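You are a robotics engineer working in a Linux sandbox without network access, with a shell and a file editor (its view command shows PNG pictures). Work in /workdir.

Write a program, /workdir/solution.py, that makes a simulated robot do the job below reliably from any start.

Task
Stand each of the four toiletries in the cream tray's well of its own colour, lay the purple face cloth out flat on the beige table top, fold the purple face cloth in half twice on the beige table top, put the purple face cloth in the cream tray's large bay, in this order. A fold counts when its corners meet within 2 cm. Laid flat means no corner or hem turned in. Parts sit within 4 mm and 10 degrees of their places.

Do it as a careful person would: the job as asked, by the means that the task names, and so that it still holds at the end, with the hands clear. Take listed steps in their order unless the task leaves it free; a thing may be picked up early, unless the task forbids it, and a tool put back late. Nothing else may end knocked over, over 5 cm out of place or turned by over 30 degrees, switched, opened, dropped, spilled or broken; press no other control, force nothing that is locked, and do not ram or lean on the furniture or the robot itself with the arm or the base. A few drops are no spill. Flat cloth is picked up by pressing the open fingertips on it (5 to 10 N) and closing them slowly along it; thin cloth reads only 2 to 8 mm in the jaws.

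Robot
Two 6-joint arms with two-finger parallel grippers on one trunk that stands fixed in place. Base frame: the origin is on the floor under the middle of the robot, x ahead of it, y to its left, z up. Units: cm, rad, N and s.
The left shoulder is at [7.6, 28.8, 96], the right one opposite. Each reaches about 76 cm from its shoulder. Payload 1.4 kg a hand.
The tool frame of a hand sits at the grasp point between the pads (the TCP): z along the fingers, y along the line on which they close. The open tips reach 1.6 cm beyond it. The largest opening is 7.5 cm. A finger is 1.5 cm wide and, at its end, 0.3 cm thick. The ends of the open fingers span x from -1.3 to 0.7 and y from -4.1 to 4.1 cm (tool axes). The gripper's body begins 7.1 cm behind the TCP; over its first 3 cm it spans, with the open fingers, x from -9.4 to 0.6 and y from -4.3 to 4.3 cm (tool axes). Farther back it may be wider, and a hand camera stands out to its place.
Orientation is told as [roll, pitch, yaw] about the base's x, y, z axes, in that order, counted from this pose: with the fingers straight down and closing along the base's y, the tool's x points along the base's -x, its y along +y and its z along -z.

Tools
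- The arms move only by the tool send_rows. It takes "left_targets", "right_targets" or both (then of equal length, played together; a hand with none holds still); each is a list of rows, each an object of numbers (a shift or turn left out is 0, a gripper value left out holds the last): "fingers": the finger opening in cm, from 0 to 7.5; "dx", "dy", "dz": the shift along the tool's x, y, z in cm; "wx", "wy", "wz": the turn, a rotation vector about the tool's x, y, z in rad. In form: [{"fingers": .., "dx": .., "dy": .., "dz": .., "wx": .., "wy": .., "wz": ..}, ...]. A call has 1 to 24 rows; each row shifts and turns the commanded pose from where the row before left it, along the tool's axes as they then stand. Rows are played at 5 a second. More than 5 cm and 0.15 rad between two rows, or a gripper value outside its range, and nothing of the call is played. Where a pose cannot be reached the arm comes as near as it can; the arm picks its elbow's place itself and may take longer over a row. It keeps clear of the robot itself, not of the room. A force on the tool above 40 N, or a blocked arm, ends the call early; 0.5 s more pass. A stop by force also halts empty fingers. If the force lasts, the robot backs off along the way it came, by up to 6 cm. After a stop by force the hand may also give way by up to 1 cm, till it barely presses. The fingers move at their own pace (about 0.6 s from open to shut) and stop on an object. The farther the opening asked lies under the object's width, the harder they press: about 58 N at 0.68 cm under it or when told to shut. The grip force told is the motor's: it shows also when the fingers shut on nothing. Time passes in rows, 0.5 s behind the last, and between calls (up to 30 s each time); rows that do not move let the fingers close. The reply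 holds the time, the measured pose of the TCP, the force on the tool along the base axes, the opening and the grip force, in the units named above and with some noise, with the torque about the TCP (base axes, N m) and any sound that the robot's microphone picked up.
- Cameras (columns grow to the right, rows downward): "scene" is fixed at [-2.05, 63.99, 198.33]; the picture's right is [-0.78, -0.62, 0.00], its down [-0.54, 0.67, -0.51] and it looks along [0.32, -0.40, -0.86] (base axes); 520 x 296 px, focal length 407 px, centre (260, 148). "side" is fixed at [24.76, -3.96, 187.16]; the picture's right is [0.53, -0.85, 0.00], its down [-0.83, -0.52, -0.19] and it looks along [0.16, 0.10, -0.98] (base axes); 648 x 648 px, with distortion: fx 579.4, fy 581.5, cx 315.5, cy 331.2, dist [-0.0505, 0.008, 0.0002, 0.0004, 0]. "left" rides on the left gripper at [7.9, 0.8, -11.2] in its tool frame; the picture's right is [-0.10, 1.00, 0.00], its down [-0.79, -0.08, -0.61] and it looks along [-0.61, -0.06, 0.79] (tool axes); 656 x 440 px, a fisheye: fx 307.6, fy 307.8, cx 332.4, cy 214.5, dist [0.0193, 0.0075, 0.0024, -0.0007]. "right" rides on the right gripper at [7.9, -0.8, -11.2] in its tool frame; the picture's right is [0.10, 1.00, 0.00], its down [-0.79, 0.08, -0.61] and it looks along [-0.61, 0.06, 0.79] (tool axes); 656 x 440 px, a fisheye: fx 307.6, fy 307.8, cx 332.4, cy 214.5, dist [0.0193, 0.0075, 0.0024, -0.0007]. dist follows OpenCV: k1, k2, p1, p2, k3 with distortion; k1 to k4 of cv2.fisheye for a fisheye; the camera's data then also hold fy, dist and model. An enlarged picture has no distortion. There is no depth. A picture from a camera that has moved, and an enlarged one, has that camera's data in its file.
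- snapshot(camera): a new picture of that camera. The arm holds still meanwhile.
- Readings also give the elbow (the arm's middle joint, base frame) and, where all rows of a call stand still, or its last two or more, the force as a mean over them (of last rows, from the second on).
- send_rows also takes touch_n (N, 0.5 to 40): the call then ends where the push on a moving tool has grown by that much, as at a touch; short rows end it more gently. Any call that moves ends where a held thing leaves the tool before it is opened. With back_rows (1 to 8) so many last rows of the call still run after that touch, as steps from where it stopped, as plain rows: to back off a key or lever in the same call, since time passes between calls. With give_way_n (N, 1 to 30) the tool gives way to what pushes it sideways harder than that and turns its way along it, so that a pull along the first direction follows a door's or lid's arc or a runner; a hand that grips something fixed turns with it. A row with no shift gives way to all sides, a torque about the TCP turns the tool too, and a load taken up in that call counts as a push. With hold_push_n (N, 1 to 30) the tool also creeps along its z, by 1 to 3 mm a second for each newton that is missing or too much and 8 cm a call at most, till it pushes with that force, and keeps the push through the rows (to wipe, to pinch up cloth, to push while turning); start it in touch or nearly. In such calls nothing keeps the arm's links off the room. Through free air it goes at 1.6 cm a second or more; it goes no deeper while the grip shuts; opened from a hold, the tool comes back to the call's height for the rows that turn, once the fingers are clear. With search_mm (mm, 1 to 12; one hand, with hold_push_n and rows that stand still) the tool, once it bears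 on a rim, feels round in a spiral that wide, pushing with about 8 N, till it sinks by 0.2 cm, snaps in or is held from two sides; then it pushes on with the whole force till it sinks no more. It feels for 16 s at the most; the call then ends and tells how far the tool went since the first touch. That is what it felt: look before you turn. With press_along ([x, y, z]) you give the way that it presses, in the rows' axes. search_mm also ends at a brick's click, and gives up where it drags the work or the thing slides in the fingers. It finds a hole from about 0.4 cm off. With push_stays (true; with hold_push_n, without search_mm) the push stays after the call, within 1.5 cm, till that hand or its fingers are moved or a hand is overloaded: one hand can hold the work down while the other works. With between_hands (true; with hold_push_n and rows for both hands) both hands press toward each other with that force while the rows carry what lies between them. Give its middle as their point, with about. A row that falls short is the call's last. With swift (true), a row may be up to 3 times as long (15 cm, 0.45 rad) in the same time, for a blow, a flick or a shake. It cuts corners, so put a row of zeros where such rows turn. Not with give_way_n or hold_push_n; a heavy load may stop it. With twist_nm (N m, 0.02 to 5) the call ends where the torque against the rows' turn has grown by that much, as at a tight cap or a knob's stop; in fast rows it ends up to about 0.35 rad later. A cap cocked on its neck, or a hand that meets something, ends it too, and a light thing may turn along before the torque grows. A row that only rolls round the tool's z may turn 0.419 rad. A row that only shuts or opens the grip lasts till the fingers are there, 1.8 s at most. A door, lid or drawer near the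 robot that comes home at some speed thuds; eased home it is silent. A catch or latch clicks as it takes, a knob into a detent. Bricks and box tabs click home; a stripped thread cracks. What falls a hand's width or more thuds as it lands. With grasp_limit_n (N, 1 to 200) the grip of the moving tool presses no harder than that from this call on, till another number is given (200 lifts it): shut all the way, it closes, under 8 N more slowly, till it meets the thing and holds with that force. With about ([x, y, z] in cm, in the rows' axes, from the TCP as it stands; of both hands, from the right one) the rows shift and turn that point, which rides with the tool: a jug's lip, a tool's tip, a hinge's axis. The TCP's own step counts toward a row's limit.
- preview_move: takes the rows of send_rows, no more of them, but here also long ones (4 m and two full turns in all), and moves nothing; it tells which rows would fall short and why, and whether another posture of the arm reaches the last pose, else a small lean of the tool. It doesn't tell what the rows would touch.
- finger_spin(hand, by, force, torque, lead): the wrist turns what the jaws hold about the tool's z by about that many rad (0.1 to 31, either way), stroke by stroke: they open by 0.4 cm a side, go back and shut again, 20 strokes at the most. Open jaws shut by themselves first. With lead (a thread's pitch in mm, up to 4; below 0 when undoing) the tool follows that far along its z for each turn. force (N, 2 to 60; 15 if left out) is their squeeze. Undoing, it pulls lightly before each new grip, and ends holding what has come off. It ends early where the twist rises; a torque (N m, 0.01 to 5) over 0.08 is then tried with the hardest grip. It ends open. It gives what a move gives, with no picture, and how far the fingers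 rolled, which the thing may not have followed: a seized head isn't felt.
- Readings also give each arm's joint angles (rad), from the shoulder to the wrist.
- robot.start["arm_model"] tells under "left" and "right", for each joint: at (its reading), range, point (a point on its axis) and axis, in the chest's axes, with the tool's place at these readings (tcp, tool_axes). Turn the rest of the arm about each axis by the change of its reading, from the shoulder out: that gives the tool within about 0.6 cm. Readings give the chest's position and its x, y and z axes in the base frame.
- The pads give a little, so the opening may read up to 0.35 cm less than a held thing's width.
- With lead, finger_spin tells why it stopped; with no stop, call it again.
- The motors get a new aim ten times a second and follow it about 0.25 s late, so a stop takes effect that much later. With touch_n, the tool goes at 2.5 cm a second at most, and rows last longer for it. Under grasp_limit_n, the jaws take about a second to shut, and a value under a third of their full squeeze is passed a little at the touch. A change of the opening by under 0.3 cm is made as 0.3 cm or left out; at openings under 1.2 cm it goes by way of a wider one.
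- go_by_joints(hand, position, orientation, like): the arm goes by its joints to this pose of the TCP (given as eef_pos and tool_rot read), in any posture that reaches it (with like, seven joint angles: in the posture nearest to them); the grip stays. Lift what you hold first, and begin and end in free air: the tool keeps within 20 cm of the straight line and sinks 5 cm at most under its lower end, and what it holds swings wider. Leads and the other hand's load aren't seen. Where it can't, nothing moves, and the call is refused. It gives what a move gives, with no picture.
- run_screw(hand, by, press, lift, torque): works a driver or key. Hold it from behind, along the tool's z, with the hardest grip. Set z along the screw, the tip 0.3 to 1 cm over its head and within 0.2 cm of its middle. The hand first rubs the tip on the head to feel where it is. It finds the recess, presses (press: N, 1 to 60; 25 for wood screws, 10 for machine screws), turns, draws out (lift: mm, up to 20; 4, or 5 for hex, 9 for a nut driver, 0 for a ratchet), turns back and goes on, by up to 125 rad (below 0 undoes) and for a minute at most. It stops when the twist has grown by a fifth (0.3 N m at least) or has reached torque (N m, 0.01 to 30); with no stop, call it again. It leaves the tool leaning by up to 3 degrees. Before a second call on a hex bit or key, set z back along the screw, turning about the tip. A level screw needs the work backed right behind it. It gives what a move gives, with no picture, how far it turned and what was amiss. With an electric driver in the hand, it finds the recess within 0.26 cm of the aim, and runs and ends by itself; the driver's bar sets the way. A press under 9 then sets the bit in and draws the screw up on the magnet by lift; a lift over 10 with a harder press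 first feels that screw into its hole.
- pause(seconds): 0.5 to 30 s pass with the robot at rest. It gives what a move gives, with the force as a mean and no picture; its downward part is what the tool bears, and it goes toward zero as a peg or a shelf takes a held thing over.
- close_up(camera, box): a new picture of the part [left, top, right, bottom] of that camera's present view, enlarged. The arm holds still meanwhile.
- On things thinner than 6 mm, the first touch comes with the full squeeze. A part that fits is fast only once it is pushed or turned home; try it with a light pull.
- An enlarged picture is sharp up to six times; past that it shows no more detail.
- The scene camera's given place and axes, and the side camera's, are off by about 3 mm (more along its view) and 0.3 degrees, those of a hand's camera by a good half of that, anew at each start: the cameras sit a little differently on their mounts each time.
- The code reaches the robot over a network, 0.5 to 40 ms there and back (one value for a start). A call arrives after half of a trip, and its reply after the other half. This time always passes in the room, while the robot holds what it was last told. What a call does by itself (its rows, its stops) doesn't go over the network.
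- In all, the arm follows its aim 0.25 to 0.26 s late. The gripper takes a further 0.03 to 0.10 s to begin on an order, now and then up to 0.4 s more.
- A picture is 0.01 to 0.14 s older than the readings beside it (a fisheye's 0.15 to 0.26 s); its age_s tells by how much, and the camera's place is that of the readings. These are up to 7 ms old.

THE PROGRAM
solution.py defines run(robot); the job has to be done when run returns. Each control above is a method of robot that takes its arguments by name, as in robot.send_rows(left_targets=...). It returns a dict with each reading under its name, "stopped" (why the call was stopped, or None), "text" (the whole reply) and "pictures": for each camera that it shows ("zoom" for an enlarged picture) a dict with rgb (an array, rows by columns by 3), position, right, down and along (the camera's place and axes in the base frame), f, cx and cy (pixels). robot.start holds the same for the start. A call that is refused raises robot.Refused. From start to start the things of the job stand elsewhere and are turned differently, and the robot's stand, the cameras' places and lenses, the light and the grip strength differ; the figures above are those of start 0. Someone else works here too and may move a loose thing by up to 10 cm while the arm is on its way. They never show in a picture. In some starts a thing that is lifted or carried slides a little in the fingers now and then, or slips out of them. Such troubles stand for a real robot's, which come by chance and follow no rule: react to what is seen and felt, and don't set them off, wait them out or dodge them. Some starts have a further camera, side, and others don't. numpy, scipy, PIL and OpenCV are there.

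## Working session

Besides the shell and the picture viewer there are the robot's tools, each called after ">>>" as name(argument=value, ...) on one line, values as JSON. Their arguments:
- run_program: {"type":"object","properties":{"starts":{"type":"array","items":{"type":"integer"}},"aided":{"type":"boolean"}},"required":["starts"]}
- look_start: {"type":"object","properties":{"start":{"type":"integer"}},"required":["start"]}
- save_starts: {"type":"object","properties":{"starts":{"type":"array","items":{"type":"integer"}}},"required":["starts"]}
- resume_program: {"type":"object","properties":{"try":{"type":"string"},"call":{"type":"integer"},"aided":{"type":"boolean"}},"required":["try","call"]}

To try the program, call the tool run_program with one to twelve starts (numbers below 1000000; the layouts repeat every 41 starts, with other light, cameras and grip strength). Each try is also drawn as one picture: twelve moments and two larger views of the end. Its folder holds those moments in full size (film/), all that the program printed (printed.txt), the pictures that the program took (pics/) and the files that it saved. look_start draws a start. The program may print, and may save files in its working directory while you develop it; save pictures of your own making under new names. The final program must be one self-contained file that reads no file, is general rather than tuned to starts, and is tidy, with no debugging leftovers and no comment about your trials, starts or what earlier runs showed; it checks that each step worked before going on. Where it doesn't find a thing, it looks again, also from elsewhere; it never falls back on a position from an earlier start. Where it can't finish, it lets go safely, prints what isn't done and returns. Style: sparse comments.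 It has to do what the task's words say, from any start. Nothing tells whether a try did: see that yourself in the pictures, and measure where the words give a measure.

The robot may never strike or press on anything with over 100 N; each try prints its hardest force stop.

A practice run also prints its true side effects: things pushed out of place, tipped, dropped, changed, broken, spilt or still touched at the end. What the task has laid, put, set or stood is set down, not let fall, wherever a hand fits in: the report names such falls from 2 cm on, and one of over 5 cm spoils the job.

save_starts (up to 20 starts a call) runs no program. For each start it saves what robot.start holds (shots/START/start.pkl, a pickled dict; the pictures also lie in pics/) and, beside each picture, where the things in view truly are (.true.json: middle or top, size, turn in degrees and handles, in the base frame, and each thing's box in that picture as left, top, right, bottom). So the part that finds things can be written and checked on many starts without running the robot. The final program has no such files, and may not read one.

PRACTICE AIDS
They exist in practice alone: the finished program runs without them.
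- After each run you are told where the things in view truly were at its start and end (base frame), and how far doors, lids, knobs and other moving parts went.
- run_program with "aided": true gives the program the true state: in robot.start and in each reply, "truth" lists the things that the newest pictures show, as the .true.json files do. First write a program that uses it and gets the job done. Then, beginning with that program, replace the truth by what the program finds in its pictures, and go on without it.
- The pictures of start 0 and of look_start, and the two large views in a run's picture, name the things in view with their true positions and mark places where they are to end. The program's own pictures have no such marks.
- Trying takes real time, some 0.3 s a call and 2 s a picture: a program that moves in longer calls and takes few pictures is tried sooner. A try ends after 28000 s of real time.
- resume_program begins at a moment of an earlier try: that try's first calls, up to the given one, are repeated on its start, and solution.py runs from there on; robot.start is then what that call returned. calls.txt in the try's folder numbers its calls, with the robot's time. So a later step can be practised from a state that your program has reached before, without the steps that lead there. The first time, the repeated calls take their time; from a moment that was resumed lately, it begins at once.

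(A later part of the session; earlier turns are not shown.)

```bash
cd /workdir && cat src/l_job.py src/j_cloth.py
```

```text
class RedTray:
    """Slides the emptied red tray out of the cloth's way, and back."""

    def __init__(self, hands):
        self.hands, self.bot, self.world = hands, hands.bot, hands.world
        self.home, self.slides = None, 0

    def make_room(self, outline):
        """Slides the tray toward the table's edge or along it, if the cloth's place gains by that; tells whether it did."""
        world = self.world
        if 'red' not in world.known or self.slides > 5:
            return False
        pose = world.pose('red')
        self.home = pose if self.home is None else self.home
        score, square = best_place(self.bot, pose)[0], pose[2] - wrap(pose[2], np.pi / 2)
        limit = min(world.pose('table')[1] - TABLE_SIZE[1] / 2 + 4.8, pose[1])
        goals = [[pose[0], y, square] for y in np.linspace(pose[1], limit, 6)[1:]] + [[x, pose[1], square] for x in (64, 67)]
        gains = [(best_place(self.bot, goal)[0] - score - 0.015 * norm(goal - pose), goal) for goal in np.array(goals)
                 if all(box_distance(within(at, outline.ring), RED_HALF).min() > 0 for at in np.linspace(pose, goal, 8)[1:]) and self.grips(goal)]
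        gain, goal = max(gains, key=lambda g: g[0], default=(0, None))
        if gain > 0.45:
            self.slides += 1
            self.slide(goal)
        return gain > 0.45

    def put_back(self):
        """True once the tray is seen where it stood."""
        if self.home is None:
            return True
        self.bot.watch({self.bot.right: self.world.pose('red')[:2]})
        pose = self.world.pose('red')
        if norm(pose[:2] - self.home[:2]) < 2.0 and abs(wrap(pose[2] - self.home[2], np.pi / 2)) < 0.2:
            return True
        self.slide(self.home)
        return False

    def grips(self, goal):
        """(cost, place on the rim, tool axes) for each grip that can slide the tray to `goal`."""
        world, options = self.world, []
        for outward in circle(4):
            rim = outward * (RED_HALF - 0.25)
            spots = [(placed(at, rim), at[:2] - placed(at, outward)) for at in (world.pose('red'), goal)]
            if min(world.on_table(xy) for xy, _ in spots) > 3:
                options += [(cost + 0.5 * spots[0][1][1], rim, R) for cost, R in self.hands.edge_axes(self.bot.right, spots, 3.0, ignore=['red'])]
        return options

    def slide(self, goal):
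        bot, hands, world, arm = self.bot, self.hands, self.world, self.bot.right
        pose = world.pose('red')
        goal = np.r_[goal[:2], pose[2] + wrap(goal[2] - pose[2], np.pi / 2)]
        _, rim, R = min(self.grips(goal), key=lambda option: option[0], default=[None] * 3)
        if rim is None:
            raise Trouble('the red tray cannot be gripped')
        view = hands.hover({arm: (placed(pose, rim), R)})[arm]
        seen = world.pose('red')
        if norm(seen[:2] - pose[:2]) > 2 or abs(seen[2] - pose[2]) > 0.2:
            raise Trouble('the red tray has moved')
        xy = placed(seen, rim)
        bot.play({arm: [by_tip(lifted(xy, z), R) for z in (77.5, 75.5, 74.5)]}, step=2.0, fingers=3.0, rest=1)
        bot.grip([arm], 0.0)
        trace('rim', bot, arm.opening, arm.tip, xy, view.confirms)
        if not 0.1 < arm.opening < 1.2:
            raise Trouble('the fingers missed the red tray')
        grip, z = within(seen, arm.tip), arm.tip[2] + 0.15
        way = [by_tip(lifted(placed(at, grip), z), turn((at[2] - seen[2]) * UP) @ R) for at in np.linspace(seen, goal, 6)[1:]]
        bot.play({arm: way}, step=1.5, rest=2)
        world.put('red', goal)
        hands.release([arm])
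        bot.look(arm)


class Cloth:
    """Takes the cloth from flat over the two folds into the bay, and starts over where a look shows a step has failed."""

    def __init__(self, bot, centre):
        self.bot, self.world, self.hands = bot, bot.world, ClothHands(bot)
        self.flattener, self.folder, self.tray = Flattener(self.hands), Folder(self.hands), RedTray(self.hands)
        self.centre = centre
        self.folds, self.side, self.open_corners = 0, 0, np.zeros((0, 2))

    def look(self):
        z = TABLE_Z + 0.3
        outline = None if self.centre is None else self.hands.observe(self.centre, z)
        views = self.bot.scan()
        while outline is None:
            view = next(views, None)
            if view is None:
                raise Hopeless('the cloth is not found')
            glimpse = Outline([view], view.origin, 60)
            if glimpse.found:
                outline = self.hands.observe(glimpse.centre, z)
        self.centre = outline.centre
        return outline

    @staticmethod
    def folds_shown(outline):
        """How often the cloth is folded in half, if its outline is a clean rectangle of such a size; else None."""
        corners, gaps = outline.box()
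        lengths = np.sort(norm(corners - np.roll(corners, 1, 0)))
        whole, half = np.abs(lengths - CLOTH_SIDE) < 1.5, np.abs(lengths - CLOTH_SIDE / 2 - 0.9) < 2.2
        trace('shape', None, lengths, gaps, outline.area / CLOTH_SIDE ** 2)
        if whole.all() and gaps.max() < 0.9 and outline.area > 0.95 * CLOTH_SIDE ** 2:
            return 0
        if half[:2].all() and whole[2:].all() and gaps.max() < 2.0:
            return 1
        return 2 if half.all() and gaps.max() < 2.4 else None

    def in_bay(self, outline):
        local = within(self.world.pose('kit'), outline.centre) - [BAY_X, 0]
        return abs(local[0]) < 5 and abs(local[1]) < 10

    def inspect(self, outline):
        corners = outline.box()[0]
        spots = []
        for xy in self.open_corners:
            k = norm(corners - xy).argmin()
            spots.append((corners[k], unit(unit(corners[k] - corners[k - 1]) + unit(corners[k] - corners[k - 3]))))
        self.hands.peek(spots)
        return True

    def step(self):
        """Does the next thing; True once the cloth lies folded in the bay."""
        self.hands.let_go()
        outline = self.look()
        shown, corners = self.folds_shown(outline), outline.box()[0]
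        trace('stage', self.bot, self.folds, shown, self.side)
        if self.folds == 2 and self.in_bay(outline):
            return self.inspect(outline)
        if shown == 0:
            plan = self.folder.first_fold_plan(outline)
            if plan:
                self.folds, self.side = 1, plan[1]
                self.open_corners = self.folder.first_fold(outline, *plan)
                self.centre = (outline.centre + self.open_corners.mean(0)) / 2
                return False
        if shown == 1 and self.folds and self.inspect(outline):
            plans = self.folder.second_fold_plans(corners, self.side)
            if plans:
                self.open_corners, self.folds = self.folder.second_fold(plans[0]), 2
                self.centre = (outline.centre + plans[0][4].mean(0)) / 2
                return False
        if shown == 2 and self.folds == 2 and self.inspect(outline):
            plans = self.folder.stow_plans(corners, self.open_corners[0])
            if plans:
                self.folder.stow(plans[0])
                _, _, edge, inward, _, end, body, _ = plans[0]
                self.open_corners = placed(np.r_[end - 6.5 * body, bearing(body)], within(np.r_[edge, bearing(inward)], self.open_corners))
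                self.centre = placed(self.world.pose('kit'), [BAY_X, 0])
                return False
        if self.tray.make_room(outline):
            return False
        layered = self.folds if outline.area < (1.2, 0.65, 0.42)[self.folds] * CLOTH_SIDE ** 2 else 0
        if self.folds:
            self.flattener.own_corners, self.folds = self.open_corners, 0
        place = best_place(self.bot, self.world.pose('red') if 'red' in self.world.known else None)[1]
        self.centre = self.flattener.advance(outline, place, layered)
        return False


def persist(step, tries):
    """Repeats a step till it reports its work done."""
    for _ in range(tries):
        try:
            if step():
                return True
        except (Trouble, ValueError, IndexError, np.linalg.LinAlgError) as trouble:
            trace('trouble', None, trouble)
        except Hopeless as reason:
            print(reason)
            break
    return False


def best_place(bot, red):
    """(score, middle) of the best place for the flat cloth, with the red tray at the pose `red`."""
    world, half = bot.world, CLOTH_SIDE / 2
    middles = np.stack(np.mgrid[42.5:52:1.0, -20:22:0.5], -1).reshape(-1, 2)
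    edge = middles[:, None] + sides([half, half], 13, 0)[0]
    gaps = [world.on_table(edge) - 0.5, world.from_leaflet(edge) - 0.5, box_distance(within(world.pose('kit'), edge), KIT_HALF)]
    if red is not None:
        gaps.append(box_distance(within(red, edge), RED_HALF))
    room = np.min(gaps, (0, 2))
    reach = np.max([norm(middles + [half - 1.3, np.sign(arm.kin.base[1]) * (half - 1.3)] - arm.kin.base) for arm in bot.arms], 0)
    score = np.minimum(room, 3.5) + 0.1 * np.minimum(room, 7) - 0.05 * reach - np.maximum(reach - 58, 0) - 0.1 * np.abs(middles[:, 0] - 44.5)
    return score.max(), middles[score.argmax()]


class Flattener:
    """Works the cloth toward lying flat at its place, one move at a time."""

    def __init__(self, hands):
        self.hands, self.bot = hands, hands.bot
        self.held_at = self.own_corners = np.zeros((0, 2))
        self.inset = 2.0

    def worth(self, corner):
        fresh = norm(self.held_at - corner.at).min(initial=9) > 4
        own = norm(self.own_corners - corner.at).min(initial=9) < 5
        return corner.squareness * (1 if fresh else 0.7) + 0.25 * fresh * (corner.angle < 2.2) + 0.6 * own

    def pair_worth(self, a, b):
        """How likely the cloth is to hang flat when held at these two corners."""
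        span = norm(a.at - b.at)
        straight = min(max((run for run, edge in zip(c.runs, c.edges) if edge @ (o.at - c.at) > 0.95 * span), default=0) for c, o in ((a, b), (b, a)))
        return self.worth(a) + self.worth(b) + 0.4 * min(straight / span, 1) - 0.15 * max(span - CLOTH_SIDE - 1.5, 0)

    def best_pair(self, outline):
        """The two corners to lift the cloth by, {arm: (corner, tool axes)}; None if it has to be drawn over first."""
        hands, left, right = self.hands, self.bot.left, self.bot.right
        pairs = sorted(((self.pair_worth(a, b), a, b) for a, b in itertools.permutations(outline.corners, 2)
                        if a.at[1] > b.at[1] and norm(a.at - b.at) > 10), key=lambda p: -p[0])
        for worth, a, b in pairs:
            if worth < pairs[0][0] - 0.45:
                break
            spots = {arm: c.at + self.inset * c.inward for arm, c in ((left, a), (right, b))}
            axes = {arm: hands.pinch_axes(arm, xy) for arm, xy in spots.items()}
            if all(np.isfinite(cost) for cost, _ in axes.values()):
                if hands.apart({arm: by_tip(lifted(spots[arm], 75), R) for arm, (_, R) in axes.items()}) > 2.0:
                    return {left: (a, axes[left][1]), right: (b, axes[right][1])}
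        return None

    def draw_over(self, outline, place, high):
        """Drags the cloth by its best corner across its place, so that the rest of it trails within the other hand's reach."""
        hands, options = self.hands, []
        side = 1 if outline.centre[1] < place[1] else -1
        for corner, arm in itertools.product(outline.corners, self.bot.arms):
            start = corner.at + self.inset * corner.inward
            cost, R = hands.pinch_axes(arm, start)
            for x, beyond in itertools.product((34, 38, 42, 46), (12, 8, 4, 0, -4)):
                goal = np.array([x, place[1] + side * beyond])
                if norm(goal - arm.kin.base) < 59 and (high or norm(goal - start) > 6):
                    room = self.bot.world.clearance(lifted(np.linspace(start, goal, 8)[2:], 75)).min()
                    detour = 0.01 * abs(x - start[0]) - 0.02 * beyond - 0.03 * min(room, 8)
                    options.append((0.3 * cost - self.worth(corner) + 0.01 * start[0] + detour, corner, arm, R, goal))
        cost, corner, arm, R, goal = min(options, key=lambda o: o[0], default=[np.inf] * 5)
        if not np.isfinite(cost):
            raise Trouble('no corner of the cloth can be reached')
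        self.bot.make_way(arm, corner.at, goal, place - [0, side * 12])
        hands.pinch({arm: (corner, R)}, self.inset)
        start, yaw = arm.tip[:2], facing(R)
        stops = [(start + (goal - start) * t, z) for t, z in zip(np.linspace(0, 1, 6), (76.5, 77.5, 77.5, 77.5, 77, 74.9))]
        if high:
            back = np.array([goal[0], place[1] - side * 8])
            stops = [(start, 80), (start, 96), ((start + back) / 2, 105)]
            stops += [(back + (goal - back) * t, z) for t, z in ((0, 107), (0.3, 94), (0.6, 83), (0.9, 77), (1, 74.9))]
        hands.carry({arm: [hands.carrying(arm, lifted(xy, z), yaw + t * wrap(arm.heading(goal) - yaw))
                           for (xy, z), t in zip(stops, np.linspace(0, 1, len(stops)))]}, step=3.0)
        hands.release([arm])
        self.held_at, self.own_corners = np.zeros((0, 2)), goal[None] if high else np.zeros((0, 2))
        return (place + goal) / 2 if high else (outline.centre + goal - start + goal) / 2

    def spread(self, pair, place):
        """Lifts the cloth with both hands, draws it taut and lays it down with the side up that was up."""
        bot, hands, arms = self.bot, self.hands, self.bot.arms
        corners = hands.pinch(pair, self.inset)
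        line = bot.left.tip[:2] - bot.right.tip[:2]
        away = sum(corner.inward for corner in corners.values()) @ left_of(unit(line)) > 0.3
        span, end = norm(line), place[0] + (1 if away else -1) * (CLOTH_SIDE / 2 - 1.2)
        yaws = {arm: np.clip(facing(arm.pose[1]) + np.pi / 2 - bearing(line), -0.6, 0.6) for arm in arms}

        def hangs_free(x):
            hem = lifted(np.c_[np.full(7, x), place[1] + np.linspace(-15, 15, 7)], 78)
            tips = {arm: np.array([x, place[1] + np.sign(arm.kin.base[1]) * 11, 108]) for arm in arms}
            return x > 26 and bot.world.clearance(hem).min() > 1 and all(hands.reaching(arm, tip, yaws[arm]) for arm, tip in tips.items())

        tops = end + (-1 if away else 1) * np.arange(31.0, 15, -1.5)
        top = next(filter(hangs_free, tops), tops[-1])

        def through(*stops):
            return {arm: [hands.carrying(arm, [x, place[1] + np.sign(arm.kin.base[1]) * apart / 2, z], yaws[arm]) for x, z, apart in stops]
                    for arm in arms}

        middle = np.clip((bot.left.tip[0] + bot.right.tip[0]) / 2, 36, 55)
        ways = through((middle, 90, span - 1), ((middle + top) / 2, 100, span - 1), (top, 108, span - 1))
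        hands.carry({arm: [hands.carrying(arm, arm.tip + 4 * UP, facing(arm.pose[1]))] + way for arm, way in ways.items()}, 3.0, 1)
        for span in np.arange(min(span + 1, 42), 43, 2.0):
            hands.carry(through((top, 108, span)), rest=1)
            taut = norm(bot.left.tip - bot.right.tip)
            trace('stretch', bot, span, taut, away)
            if span - taut > 1.3:
                break
        stops = ((-0.03, 106), (0.33, 90), (0.7, 79.5), (0.96, 76), (1, 74.9))
        hands.carry(through(*((top + t * (end - top), z, taut + 0.2) for t, z in stops)), rest=1)
        self.held_at, self.own_corners = np.array([arm.tip[:2] for arm in arms]), np.zeros((0, 2))
        hands.release(arms)
        return place

    def advance(self, outline, place, folds):
        """Makes the next move, and tells where the cloth should lie after it. Well inside a corner, only the top layer is caught."""
        self.inset, stacked = 4.0 if folds else 2.0, folds == 2
        pair = None if stacked else self.best_pair(outline)
        return self.spread(pair, place) if pair else self.draw_over(outline, place, stacked)
```

```bash
cd /workdir && cat src/h_outline.py src/f_bot.py
```

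```text
class Corner:
    """A point of the cloth's outline: its place, the ways along its two edges and how far these run straight."""

    def __init__(self, ring, seen, k, step):
        def stretch(sign, start, end):
            return ring[(k + sign * np.arange(round(start / step), round(end / step) + 1)) % len(ring)]

        lines = []
        for sign in (1, -1):
            points = stretch(sign, 0.8, 3.6)
            way = np.linalg.svd(points - points.mean(0))[2][0]
            lines.append((points.mean(0), way * np.sign(way @ (points[-1] - points[0]))))
        (a, u), (b, v) = lines
        self.edges, self.inward = np.array([u, v]), unit(u + v)
        self.angle = math.acos(np.clip(u @ v, -1, 1))
        apex = a + u * np.linalg.lstsq(np.c_[u, -v], b - a, rcond=1e-3)[0][0]
        self.blunt = norm(ring - apex).min()
        self.at = apex if self.blunt < 0.6 else ring[k]
        self.runs = []
        for sign in (1, -1):
            points = stretch(sign, 0.8, 32) - self.at
            bulge = np.abs(np.tril(left_of(unit(points)) @ points.T)).max(1)
            self.runs.append(norm(points[np.argmax(np.r_[bulge > 0.3 + 0.025 * norm(points), True]) - 1]))
        self.seen = seen[(k + np.arange(-8, 9)) % len(ring)].mean() > 0.7

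    @property
    def squareness(self):
        """About 1 for one of the cloth's own corners lying free, less for the end of a fold."""
        right = math.exp(-((self.angle - np.pi / 2) / 0.3) ** 2)
        return right * (0.5 + 0.25 * np.minimum(np.array(self.runs) / 10, 1).sum()) / (1 + (self.blunt / 0.8) ** 2)


class Outline:
    """The cloth's outline on the table top, merged from some views."""
    CELL, STEP = 0.15, 0.2

    def __init__(self, views, centre, half=36.0, z=TABLE_Z + 0.3):
        self.views = views
        self.origin = np.asarray(centre[:2]) - half
        cells = self.origin + self.CELL * np.stack(np.mgrid[:2 * half / self.CELL, :2 * half / self.CELL], -1)
        cloth, bare = np.zeros((2,) + cells.shape[:2], bool)
        for view in views:
            purple = view.colour('purple')
            clear = ~purple & ~view.hidden & (view.table | view.colour('red') | ~view.by_fingers) & (view.value > 30)
            close = norm(cells - view.origin[:2]) < 1.9 * (view.origin[2] - z)
            found = view.at(blur(np.dstack([purple, clear]), 0.7), lifted(cells, z)) > 0.5
            cloth |= found[..., 0] & close
            bare |= found[..., 1] & close
        parts = blobs(grown(grown(cloth & ~bare, -1), 1), 20 / self.CELL ** 2)
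        self.found, self.corners = bool(parts), []
        if not parts:
            return
        self.mask = ndimage.binary_fill_holes(parts[0])
        self.area, self.centre = self.mask.sum() * self.CELL ** 2, cells[self.mask].mean(0)
        pixels = max(cv2.findContours(self.mask.astype(np.uint8), cv2.RETR_EXTERNAL, cv2.CHAIN_APPROX_NONE)[0], key=len)[:, 0, ::-1]
        seen = grown(bare & ~self.mask, 5)[tuple(pixels.T)]
        ring = ndimage.gaussian_filter1d(cells[tuple(pixels.T)], 1.2, axis=0, mode='wrap')
        length = np.r_[0, np.cumsum(norm(np.diff(ring, axis=0)))]
        even = np.arange(0, length[-1], self.STEP)
        self.ring = np.stack([np.interp(even, length, c) for c in ring.T], -1)
        self.seen = np.interp(even, length, seen) > 0.5
        ahead, back = (np.roll(self.ring, k, 0) - self.ring for k in (-10, 10))
        bend = wrap(bearing(ahead) - bearing(-back))
        bend *= np.sign(bend.sum())
        peaks = np.nonzero((bend == ndimage.maximum_filter1d(bend, 21, mode='wrap')) & (bend > 0.6))[0]
        self.corners = [c for c in (Corner(self.ring, self.seen, k, self.STEP) for k in peaks) if c.seen]

    def nearest(self, xy, within):
        near = [c for c in self.corners if norm(c.at - xy) < within]
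        return min(near, key=lambda c: norm(c.at - xy), default=None)

    def box(self):
        """The rectangle that fits best, as its four corners, and how far the outline strays from it near each of them."""
        (x, y), size, angle = cv2.minAreaRect(self.ring.astype(np.float32))
        pose, half = np.array([x, y, rad(angle)]), np.array(size) / 2
        local = within(pose, self.ring)
        side = np.argmin(np.c_[half - local, half + local], 1)
        lines = []
        for k in range(4):
            points = self.ring[side == k] if (side == k).sum() > 5 else self.ring
            vx, vy, px, py = cv2.fitLine(points.astype(np.float32), cv2.DIST_HUBER, 0.2, 0.01, 0.01).ravel()
            lines.append((np.array([-vy, vx]), vx * py - vy * px))
        corners = np.array([np.linalg.lstsq(np.array([a[0], b[0]]), np.array([a[1], b[1]]), rcond=1e-3)[0]
                            for a, b in zip(lines, lines[1:] + lines[:1])], float)
        return corners, norm(corners[:, None] - self.ring).min(1)


def hem_shift(view, edge, inward):
    """How far inward of `edge` a close view shows the cloth's outline; None if it shows none there."""
    close = Outline([view], edge, 12)
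    if not close.found:
        return None
    local = within(np.r_[edge, bearing(inward)], close.ring[close.seen])
    local = local[(np.abs(local[:, 0]) < 3.5) & (np.abs(local[:, 1]) < 4.5)]
    return np.median(local[:, 0]) if len(local) > 8 else None


def lower_length(view, corner, way, along, radius):
    """How far a fold of this radius lies from the lower layer's hem, beside that hem's corner; None if the view hides either."""
    close = Outline([view], corner + 7 * (way + along), 22)
    if not close.found:
        return None
    u, v = (close.ring - corner) @ way, (close.ring - corner) @ along
    straight = close.seen & (np.abs(np.roll(u, 4) - np.roll(u, -4)) < 0.6) & (v > 0.5) & (v < 8)
    hem, fold = u[straight & (np.abs(u) < 3.5)], u[straight & (np.abs(u - 16) < 6)]
    view.dbg = close.ring[straight]
    if min(len(hem), len(fold)) < 6:
        return None
    slope = (np.median(fold) - (view.origin[:2] - corner) @ way) / (view.origin[2] - TABLE_Z)
    return np.median(fold) - slope * (radius - 0.3) - radius * (math.hypot(1, slope) - 1) - np.median(hem)


class Trouble(Exception):
    """A step did not work; the caller looks again and has another try."""


class Hopeless(Exception):
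    """Further tries would not help."""


class Bot:
    """Moves the hands to true poses and takes corrected pictures."""

    def __init__(self, robot):
        pictures = robot.start['pictures']
        self.room_views = [FixedView(pictures[name]) for name in ('scene', 'side') if name in pictures]
        self.robot, self.world = robot, World(find_table(self.room_views))
        self.left, self.right = self.arms = [Arm(n, robot.start, self.world) for n in ('left', 'right')]
        self.stopped, self.forced = None, False

    def other(self, arm):
        return self.right if arm is self.left else self.left

    def send(self, rows, **options):
        try:
            reply = self.robot.send_rows(**{arm.name + '_targets': r for arm, r in rows.items()}, **options)
        except self.robot.Refused as refusal:
            raise Trouble(f'refused: {refusal}')
        for arm in self.arms:
            arm.read(reply)
        self.stopped = reply['stopped'] or next((str(v) for k, v in reply.items() if 'out of reach' in k), None)
        self.forced = bool(reply['stopped']) and 'held thing' not in self.stopped
        trace('send', self, rows, reply)
        return self.stopped is None

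    def play(self, paths, step=4.0, fingers=None, rest=0, press=False, **options):
        """Runs the hands together through lists of poses. With `press` the next move starts from this one's aim."""
        aims = {arm: [arm.aim or (arm.read_p, arm.read_R)] + [arm.as_read(*pose) for pose in path] for arm, path in paths.items()}
        rows = {arm: [] for arm in aims}
        for i in range(max(map(len, aims.values())) - 1):
            legs = {arm: (a[min(i, len(a) - 1)], a[min(i + 1, len(a) - 1)]) for arm, a in aims.items()}
            need = max(rows_between(a, b, step) for a, b in legs.values())
            for arm, (a, b) in legs.items():
                p, R = blend(a, b, np.linspace(0, 1, math.ceil(need) + 1)) if need > 0.003 else ([], [])
                for k in range(len(p) - 1):
                    values = np.r_[R[k].T @ (p[k + 1] - p[k]), rotvec(R[k].T @ R[k + 1])]
                    rows[arm].append(dict(zip(('dx', 'dy', 'dz', 'wx', 'wy', 'wz'), values.tolist())))
        for arm, r in rows.items():
            r += [{} for _ in range(max(rest, not r))]
            if fingers is not None:
                r[0]['fingers'] = float(fingers)
            arm.aim = None
        for i in range(0, len(r), 24):
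            if not self.send({arm: r[i:i + 24] for arm, r in rows.items()}, **options):
                return False
        for arm in aims:
            arm.aim = aims[arm][-1] if press else None
        return True

    def move(self, arm, p, R=None, **options):
        return self.play({arm: [(np.asarray(p, float), arm.pose[1] if R is None else R)]}, **options)

    def rise(self, heights, **options):
        """Raises hands to these heights, {arm: z}."""
        paths = {}
        for arm, z in heights.items():
            levels = np.linspace(arm.pose[0][2], z, 2 + int(max(z - arm.pose[0][2], 0) / 2.4))[1:]
            paths[arm] = list(zip(*arm.kin.forward(arm.column(arm.joints(), levels))[:2]))
        return self.play(paths, **options)

    def grip(self, arms, opening, rest=1):
        self.send({arm: [{'fingers': float(opening)}] + [{} for _ in range(rest)] for arm in arms})

    def go(self, goals, fingers=None, rest=1):
        """Takes hands to poses in free air along planned ways; one after the other if they hinder each other."""
        def astray(arm):
            return norm(arm.pose[0] - goals[arm][0]) > 2.0 or norm(rotvec(arm.pose[1].T @ goals[arm][1])) > 0.15

        cramped = fingers is not None and any(arm.gaps(arm.joints(), fingers) < 1 and fingers > arm.opening + 0.3 for arm in goals)
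        for attempt, arms in enumerate([list(goals)] + [[arm] for arm in goals] * 2):
            if attempt and not astray(arms[0]):
                continue
            step = 3.0 if any(arm.held for arm in arms) else 4.6
            paths = {arm: arm.route(*goals[arm], max(arm.opening, 0 if cramped else fingers or 0), step) for arm in arms}
            for arm, path in paths.items():
                arm.slack = np.zeros(6)
                if path is None:
                    raise Trouble(f'no free way for the {arm.name} hand')
            self.play(paths, step, None if cramped else fingers, rest)
            if self.forced or any(arm.held and not arm.holds() for arm in arms):
                raise Trouble(f'stopped on the way: {self.stopped}')
        if any(astray(arm) for arm in goals):
            raise Trouble(f'a hand falls short: {self.stopped}')
        if cramped:
            self.grip(goals, fingers, 2)

    def settle(self, arm, p, R, within=0.1):
        """Repeats a short move till the soft joints have got there."""
        for _ in range(4):
            self.move(arm, p, R, step=2.5, rest=1)
            if norm(arm.pose[0] - p) < within or self.stopped:
                break

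    def park(self, *arms):
        goals = {}
        for arm in arms:
            heading = 1.0 * np.sign(arm.kin.base[1])
            p = lifted(arm.kin.base + 19 * toward(heading), 99.0)
            if norm(arm.pose[0] - p) > 3:
                goals[arm] = p, tool(heading)
        if goals:
            self.go(goals, rest=0)

    def make_way(self, arm, *places):
        other = self.other(arm)
        if any(np.sign(other.kin.base[1]) * (other.pose[0][1] - p[1]) < 32 for p in places):
            self.park(other)

    def look(self, arm):
        view = View(self.robot.snapshot(camera=arm.name)['pictures'][arm.name], arm.tint)
        arm.tint = view.tint
        other = self.other(arm)
        view.hidden |= view.behind(*other.balls(other.joints(), other.opening))
        self.world.digest(arm, view)
        trace('look', self, arm, view)
        return view

    def enlarge(self, arm, point, half):
        """A sharp picture of what lies within `half` cm of a point."""
        view = self.look(arm)
        uv, size = view.project(point), half * view.focal[0] / norm(point - view.origin)
        box = np.clip([uv - size, uv + size], 0, view.raw.shape[1::-1]).astype(int).ravel().tolist()
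        picture = self.robot.close_up(camera=arm.name, box=box)['pictures']['zoom']
        close = FixedView({**picture, 'position': view.origin, **dict(zip(('right', 'down', 'along'), view.axes.T))})
        close.tint = view.tint
        return close

    def lookout(self, arm, target, turned=0.0, ahead=14.0, height=98.0):
        """A free pose whose camera has `target` in plain view, about `ahead` cm in front of it."""
        heading = arm.heading(target)
        yaw, lean, away, z = (a.ravel() for a in np.meshgrid(heading + turned + rad([0, -20, 20, -45, 45, -70, 70]), rad([0, 15, 30]),
                                                             [ahead, ahead + 6, ahead + 13, ahead + 21], [height, height - 4]))
        R = tool(yaw, lean)
        p = lifted(target[:2] - toward(yaw) * (away + 20 * lean)[:, None], z) - (R @ CAMERA) * [1, 1, 0]
        cost = np.abs(yaw - heading - turned) + lean + (away - ahead) / 10 + (height - z) / 10
        cost[arm.room(p, R, 7.5, flying=True) < 2] = np.inf
        if not np.isfinite(cost.min()):
            raise Trouble(f'no place to look from for the {arm.name} hand')
        return p[cost.argmin()], R[cost.argmin()]

    def watch(self, targets, turned=0.0, ahead=14.0):
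        """Views of places on the table, {arm: xy}."""
        goals = {arm: self.lookout(arm, np.asarray(xy, float), turned, ahead) for arm, xy in targets.items()}
        if len(goals) == 2 and norm(goals[self.left][0] - goals[self.right][0]) < 30:
            return [view for arm in goals for view in self.watch({arm: targets[arm]}, turned, ahead)]
        if len(goals) == 1:
            self.make_way(*goals.keys(), *(g[0] for g in goals.values()))
        self.go(goals, None if any(arm.held for arm in goals) else 7.5, rest=2)
        return [self.look(arm) for arm in goals]

    def scan(self, first=(), turned=0.0):
        """Views of the places `first`, then of all the table, one after another."""
        right_edge = self.world.pose('table')[1] - TABLE_SIZE[1] / 2
        columns = right_edge + np.array([14, 36, 58, 80, 100])
        for x, y in [xy[:2] for xy in first] + [(38, y) for y in columns] + [(60, y) for y in columns[::-1]]:
            try:
                yield from self.watch({self.left if y > 3 else self.right: [x, y]}, turned)
            except Trouble:
                continue
```

```bash
cd /workdir && cat src/x_trace.py src/y_full.py src/y_lab.py; cat dev/ev.sh; cat dev/zs.py
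```

```text
import pickle, time, traceback
_log = open('log.txt', 'w') if __name__ != '__main__' else None
_S = dict(t=0, n=0, T={}, t0=time.time(), calls=0)
np.set_printoptions(suppress=True, linewidth=200, precision=2)
NAMES = dict(blue='shower gel bottle', orange='shampoo bottle', pink='hand cream jar', green='deodorant stick')


def say(*a):
    _log.write('%5.1f ' % _S['t'] + ' '.join(str(round(x, 2) if isinstance(x, float) else x) for x in a) + '\n'); _log.flush()


def spy(robot):
    for name in ('send_rows', 'snapshot', 'pause', 'close_up'):
        def wrapped(_f=getattr(robot, name), **k):
            r = _f(**k); _S['calls'] += 1
            for t in r.get('truth', []): _S['T'][t['name']] = t
            _S['t'] = r.get('time_s', _S['t'])
            return r
        setattr(robot, name, wrapped)
    for t in robot.start.get('truth', []): _S['T'][t['name']] = t


def draw(o,C=None,size=300,half=24,marks=()):
    g=np.stack(np.meshgrid(np.linspace(half,-half,size),np.linspace(half,-half,size)),-1)[...,::-1]+o.centre
    im=np.zeros((size,size,3))
    for v in o.views[::-1]:
        s=v.at(v.raw,lifted(g,74.3));ok=np.isfinite(s[...,0])&((v.at(v.hidden,lifted(g,74.3))<.5)|(im.sum(2)==0));im[ok]=s[ok]
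    im=im.astype(np.uint8).copy();px=lambda p:tuple(((half-(np.array(p)[:2]-o.centre))[::-1]*size/2/half).astype(int).tolist())
    for p,s in zip(o.ring[::3],o.seen[::3]):im[min(max(px(p)[1],0),size-1),min(max(px(p)[0],0),size-1)]=(0,255,0) if s else (255,0,0)
    for c in o.corners:cv2.circle(im,px(c.at),3,(0,255,255),1);cv2.putText(im,'%.0f'%(10*c.squareness),px(c.at-3*c.inward),0,.4,(0,0,0),1)
    if C is not None:
        for i,p in enumerate(C):cv2.circle(im,px(p),2,(255,255,0),-1);cv2.putText(im,str(i),px(np.array(p[:2])+[.5,-.7]),0,.35,(255,255,0),1)
    for p in marks:cv2.drawMarker(im,px(p),(255,0,0),1,8,1)
    return im


def corners():
    return np.array(_S['T']['purple face cloth']['own_corners']) if 'purple face cloth' in _S['T'] else None


def keep(im, tag):
    _S['k'] = _S.get('k', 0) + 1
    cv2.imwrite('c%02d_%s.png' % (_S['k'], tag), np.ascontiguousarray(im[:, :, ::-1]))
    return _S['k']


def trace(kind, bot, *a):
    if kind == 'send':
        rows, reply = a
        say('  send', _S['calls'], [(m.name[0], len(r), m.pose[0].round(2).tolist(), m.opening, m.force.round().tolist()) for m, r in rows.items()], (bot.stopped or '')[:110])
        if _S.get('cine'):
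            cine(bot, _S['cine'])
    elif kind == 'look':
        arm, v = a; _S['n'] += 1; W = bot.world
        pickle.dump(dict(x=W.x, known=W.known, filled=W.filled, loose=W.loose, leaflet=W.leaflet, cov=W.cov, slack=arm.slack, calls=_S['calls'], origin=v.origin, axes=v.axes, tint=v.tint, arm=arm.name, pose=arm.pose, held=arm.held,
                         pic=dict(rgb=cv2.imencode('.jpg', v.raw[:, :, ::-1], [1, 97])[1], f=v.focal[0], fy=v.focal[1], cx=v.centre[0], cy=v.centre[1], dist=v.dist), T=_S['T']), open('v%03d.pkl' % _S['n'], 'wb'))
        say(' look', _S['n'], arm.name, [len(g[1]) for g in v.fit.lines], v.confirms, 'kit', W.pose('kit'), 'red', W.pose('red'), 'sl', np.degrees(arm.slack).round(1), 'real', round(time.time() - _S['t0']))
    elif kind == 'load':
        arm, v, foot, axis, share = a; c = arm.held[0]; t = _S['T'].get(NAMES[c]); k = _S['T'].get('cream shower kit tray')
        seat = placed(bot.world.pose('kit'), well(c)); extra = ''
        if t and k: extra = 'true', np.array(t['centre'][:2]) - placed(np.r_[k['centre'][:2], rad(k['yaw'])], well(c)), t.get('foot_top_z'), t.get('tilt')
        say(' load', c, 'off', foot[:2] - seat, 'z', foot[2], 'tilt', np.degrees(axis[:2]), 'moved', foot - arm.load()[1], 'share', share, *extra)
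    elif kind == 'outline':
        o = a[0]; k = keep(draw(o, corners()), 'o'); t = _S['T'].get('purple face cloth', {})
        pickle.dump(dict(ring=o.ring, seen=o.seen, T=t, views=list(range(_S['n'] - len(o.views) + 1, _S['n'] + 1)), centre=o.centre), open('o%02d.pkl' % k, 'wb'))
        say('OUTLINE', k, 'seen', o.seen.mean(), 'area', o.area / CLOTH_SIDE ** 2, 'open', t.get('lies_open'), t.get('own_corners'), 'call', _S['calls'])
    elif kind == 'close':
        arm, o, old, c = a
        if o.found:
            o.centre = old.at; k = keep(draw(o, corners(), half=8, marks=[old.at]), 'n')
        say(' close', arm.name, _S.get('k'), 'shift', c and c.at - old.at, c and c.squareness, 'true', corners() is not None and norm(corners()[:, :2] - (c or old).at).min())
    elif kind == 'pinch':
        say(' PINCH', [(m.name[0], m.opening, (m.tip - lifted(xy, 0)).round(1).tolist(), m.force.round().tolist(), round(math.degrees(facing(R))), round(math.degrees(math.acos(min(1, -R[2, 2]))))) for m, (xy, R) in a[0].items()])
    elif kind == 'under':
        arm, o, end, c = a
        if o.found:
            o.centre = end; keep(draw(o, corners(), half=8, marks=[end]), 'u')
        say(' under', arm.name, _S.get('k'), 'shift', c and c.at - end, c and c.squareness, 'true', cs())
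    elif kind == 'laid':
        say(' laid', [(m.name[0], (m.tip - lifted(xy, 0)).round(1).tolist()) for m, xy in a[0].items()], cs())
    elif kind == 'lower':
        say(' LOWER', _S['calls'], [(m.name[0], l and round(float(l), 2), round(float(a[1][m]), 1), m.opening) for m, l in a[0].items()], 'view', _S['n'], cs())
    elif kind == 'scoop':
        arm, shift, R = a
        say(' SCOOP', arm.name, arm.opening, 'shift', shift, 'facing', round(math.degrees(facing(R))), 'lean', round(math.degrees(math.acos(min(1, -R[2, 2])))), arm.force.round(), cs())
    elif kind == 'peek':
        v, xy, outward = a; _S['k'] = _S.get('k', 0) + 1; p = dict(v.picture); p['rgb'] = cv2.imencode('.png', p['rgb'][:, :, ::-1])[1]
        pickle.dump(dict(pic=p, C=corners(), at=xy, outward=outward, tint=v.tint, view=_S['n'], stage=_S.get('stage')), open('z%02d.pkl' % _S['k'], 'wb'))
        say(' peek', _S['k'], xy, (v.picture['position'] - lifted(xy, 75)).round(1))
    elif kind == 'stage':
        _S['stage'] = a
        say('STAGE', _S['calls'], *a, corners() is not None and spread4(), cs())
    elif kind == 'trouble':
        say('TROUBLE', _S['calls'], str(a[0])[:150], '' if isinstance(a[0], Trouble) else traceback.format_exc()[-900:])
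    else:
        say(kind, _S['calls'], *a)


def cs():
    c = corners()
    return None if c is None else c.round(1).tolist()


def truth_bottles():
    k = _S['T'].get('cream shower kit tray')
    return k and {c: ((np.array(_S['T'][n]['centre'][:2]) - placed(np.r_[k['centre'][:2], rad(k['yaw'])], well(c))).round(1).tolist(), _S['T'][n]['foot_top_z'][0]) for c, n in NAMES.items()}


def film(robot, centre, half=22, tag='f', cam=None):
    cam = cam or ('side' if _S.get('side', True) else 'scene')
    if cam not in _S:
        try:
            _S[cam] = robot.snapshot(camera=cam)['pictures'][cam]
        except robot.Refused:
            _S['side'] = False
            return film(robot, centre, half, tag)
    p = _S[cam]
    d = lifted(centre, 77) - p['position']; z = d @ p['along']
    u, v, s = p['cx'] + p['f'] * (d @ p['right']) / z, p['cy'] + p['f'] * (d @ p['down']) / z, p['f'] * half / z
    h, w = p['rgb'].shape[:2]
    im = robot.close_up(camera=cam, box=[int(max(u - s, 0)), int(max(v - s, 0)), int(min(u + s, w)), int(min(v + s, h))])['pictures']['zoom']['rgb']
    k = keep(cv2.resize(im, None, fx=400 / max(im.shape), fy=400 / max(im.shape), interpolation=cv2.INTER_AREA), tag)
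    say('FILM', k, {a: b for a, b in _S['T'].get('purple face cloth', {}).items() if a not in ('name', 'corners')})


def revive(robot, run, call=10 ** 9):
    import glob
    spy(robot)
    robot.start['pictures'] = pickle.load(open('/workdir/shots/0/start.pkl', 'rb'))['pictures']
    bot = Bot(robot); W = bot.world
    ds = [pickle.load(open(f, 'rb')) for f in sorted(glob.glob('/workdir/runs/%s/v*.pkl' % run))]
    d = [d for d in ds if d.get('calls', 0) <= call][-1]
    W.x, W.known, W.filled, W.loose, W.leaflet = d['x'], d['known'], d['filled'], d.get('loose', {}), d.get('leaflet')
    W.cov = d.get('cov', np.diag(np.square(([0.002] * 6 + [0.002] * 3 + [0.1] * 3) * 2 + [0.1, 0.1, 0.001] + [0.1, 0.1, 0.005] * 2)))
    for arm in bot.arms:
        arm.tint = [e['tint'] for e in ds if e['arm'] == arm.name][0]
    return bot


def spread4():
    c = corners()[:, :2]
    D = np.sort([norm(a - b) for a, b in itertools.combinations(c, 2)])
    return D.round(1).tolist()


def variant():
    import os
    for k in range(1000):
        try:
            os.mkdir('/workdir/view/lock%d' % k)
            return k
        except FileExistsError:
            pass


def layers(order, way):
    """corners L1..L4 relative to L1: (u away from the robot, v outward, z)"""
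    c = corners()[list(order)]; d = c[:, :2] - c[0, :2]; u = left_of(way) * np.sign(left_of(way)[0])
    return 'L1', c[0].round(1).tolist(), 'L2..4', np.c_[d @ u, d @ way, c[:, 2]][1:].round(1).tolist(), 'spread', spread4()[-1]


def zoom_dump(bot, arm, view, c, half=4.5, tag='z'):
    uv = view.project(c); h = half * view.focal[0] / norm(c - view.origin)
    box = np.clip([uv[0] - h, uv[1] - h, uv[0] + h, uv[1] + h], 0, [656, 440] * 2).astype(int).tolist()
    z = bot.robot.close_up(camera=arm.name, box=box)['pictures']['zoom']
    _S['k'] = _S.get('k', 0) + 1
    pickle.dump(dict(rgb=cv2.imencode('.png', z['rgb'][:, :, ::-1])[1], f=z['f'], cx=z['cx'], cy=z['cy'], origin=view.origin, axes=view.axes, C=corners(), at=c, tint=view.tint, tag=tag, view=_S['n']), open('z%02d.pkl' % _S['k'], 'wb'))
    return z


def own(order):
    """like layers, in the frame of the stack's own lower sheet is not known: distances only"""
    c = corners()[list(order)]
    return {'%d%d' % (i + 1, j + 1): round(float(norm(c[i, :2] - c[j, :2])), 1) for i, j in itertools.combinations(range(4), 2)}, c.round(1).tolist()


def cine(bot, arm, box=(150, 60, 510, 420)):
    time.sleep(0.25)
    im = bot.robot.close_up(camera=arm.name, box=list(box))['pictures']['zoom']['rgb']
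    k = keep(np.clip(cv2.resize(im, (420, 420), interpolation=cv2.INTER_AREA) * 1.3, 0, 255).astype(np.uint8), 'c')
    say('CINE', k, arm.tip.round(1).tolist(), arm.opening, corners()[list(_S['order'])].round(1).tolist(), spread4()[-1])


def run(robot):
    spy(robot)
    bot = Bot(robot)
    try:
        job = Toiletries(bot)
        persist(lambda: job.survey() or True, 2)
        say('found', job.world.loose, job.world.leaflet)
        if persist(job.step, 20):
            say('BOTTLES', _S['calls'], truth_bottles())
            cloth = Cloth(bot, np.median(job.cloth, 0) if len(job.cloth) else None)
            print('cloth', persist(cloth.step, 13), 'tray', persist(cloth.tray.put_back, 4))
        bot.park(*bot.arms)
    except Exception:
        print(traceback.format_exc()[-600:])
    print('filled', len(bot.world.filled), _S['t'], _S['calls'], round(time.time() - _S['t0']))


def run(robot):
    k = variant()
    bot = revive(robot, '036_start6', 31); L, Rr = bot.arms
    cloth = Cloth(bot, np.array([35.5, -7.0])); hands, folder = cloth.hands, cloth.folder
    order = _S['order'] = (2, 1, 0, 3)
    try:
        o = cloth.look(); box = o.box()[0]; cloth.folds_shown(o)
        plans = folder.stow_plans(box, np.array([28, -15.0])) + folder.stow_plans(box, np.array([43, 0.0]))
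        want, scoop = {2: ([0, -1], (3.5, 6.0, rad([25, 35]), 0.5)), 3: ([1, 0], (3.8, 6.0, rad([20, 30]), 0.5))}[k]
        _, arm, edge, inward, R, end, body = [p for p in plans if p[3] @ want > 0.8][0]
        hands.SCOOPS[4] = scoop
        bot.make_way(arm, edge, end)
        _S['cine'] = arm
        hands.scoop(arm, edge, inward, R, 4)
        start, yaw = arm.tip[:2], facing(R)
        Rh = rolled(R, inward, scoop[2][1])
        def at(s, z): return by_tip(lifted(start + s * inward, z), Rh)
        hands.carry({arm: [at(0.5, 78), at(2, 83)]}, rest=1)
        hands.carry({arm: [at(4, 90), at(5, 94)]}, rest=3)
        hands.carry({arm: [at(7, 89), at(6, 84), at(3, 79.5), at(1, 77), at(0, 75.8)]}, 2.0, rest=1)
        bot.play({arm: [at(-1, 75.8)]}, fingers=3.0, rest=2)
        bot.play({arm: [at(-3.5, 76.0)]}, step=1.5, rest=1)
        bot.play({arm: [at(-6, 76.2)]}, step=1.5, rest=1)
        bot.rise({arm: arm.pose[0][2] + 7}, step=2.5, rest=1)
        _S['cine'] = None
        o = cloth.look(); cloth.folds_shown(o)
        say('END', want, *own(order))
    except Exception:
        print(traceback.format_exc()[-300:])
#!/bin/bash
# events of a run without sends and looks: ev.sh RUN [pattern]
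grep -vE '^ *[0-9.]+ +(send|look|slid|load|seated|close|stretch) ' /workdir/runs/$1/log.txt | sed -e 's/np.float64//g; s/array//g' | grep -E "${2:-.}" | cut -c1-${W:-170}
# zs.py SIZE COLS run:n ... : peeks (with true corners) and outline pictures as a sheet
exec(open('/workdir/dev/lib.py').read())
def zload(r,n):
    d=pickle.load(open(glob.glob('/workdir/runs/%s/z%02d.pkl'%(r,int(n)))[0],'rb'));p=dict(d['pic']);p['rgb']=cv2.imdecode(p['rgb'],1)[:,:,::-1].copy();v=FixedView(p);v.tint=d['tint'];return v,d
def zproj(v,P):
    p=v.picture;d=(P-p['position'])@np.array([p[k] for k in('right','down','along')]).T;return [p['cx'],p['cy']]+p['f']*d[...,:2]/d[...,2:]
if __name__=='__main__':
    size,cols=int(sys.argv[1]),int(sys.argv[2]);ims=[]
    for a in sys.argv[3:]:
        r,n=a.split(':');r=r.replace('_','_start')
        f=glob.glob('/workdir/runs/%s/c%02d_*.png'%(r,int(n)))
        if f:im=cv2.imread(f[0])[:,:,::-1].copy()
        else:
            v,d=zload(r,n);im=np.clip(v.raw*1.3,0,255).astype(np.uint8)
            if d['C'] is not None:
                for q in zproj(v,d['C']):cv2.circle(im,tuple(np.clip(q,-99,999).astype(int).tolist()),5,(255,255,0),-1)
            im=im[::-1,::-1]
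        im=cv2.resize(im,(size,size),interpolation=cv2.INTER_AREA);cv2.putText(im,a,(5,16),0,.5,(0,0,0),2);ims.append(im)
    show(ims,cols,1)
```

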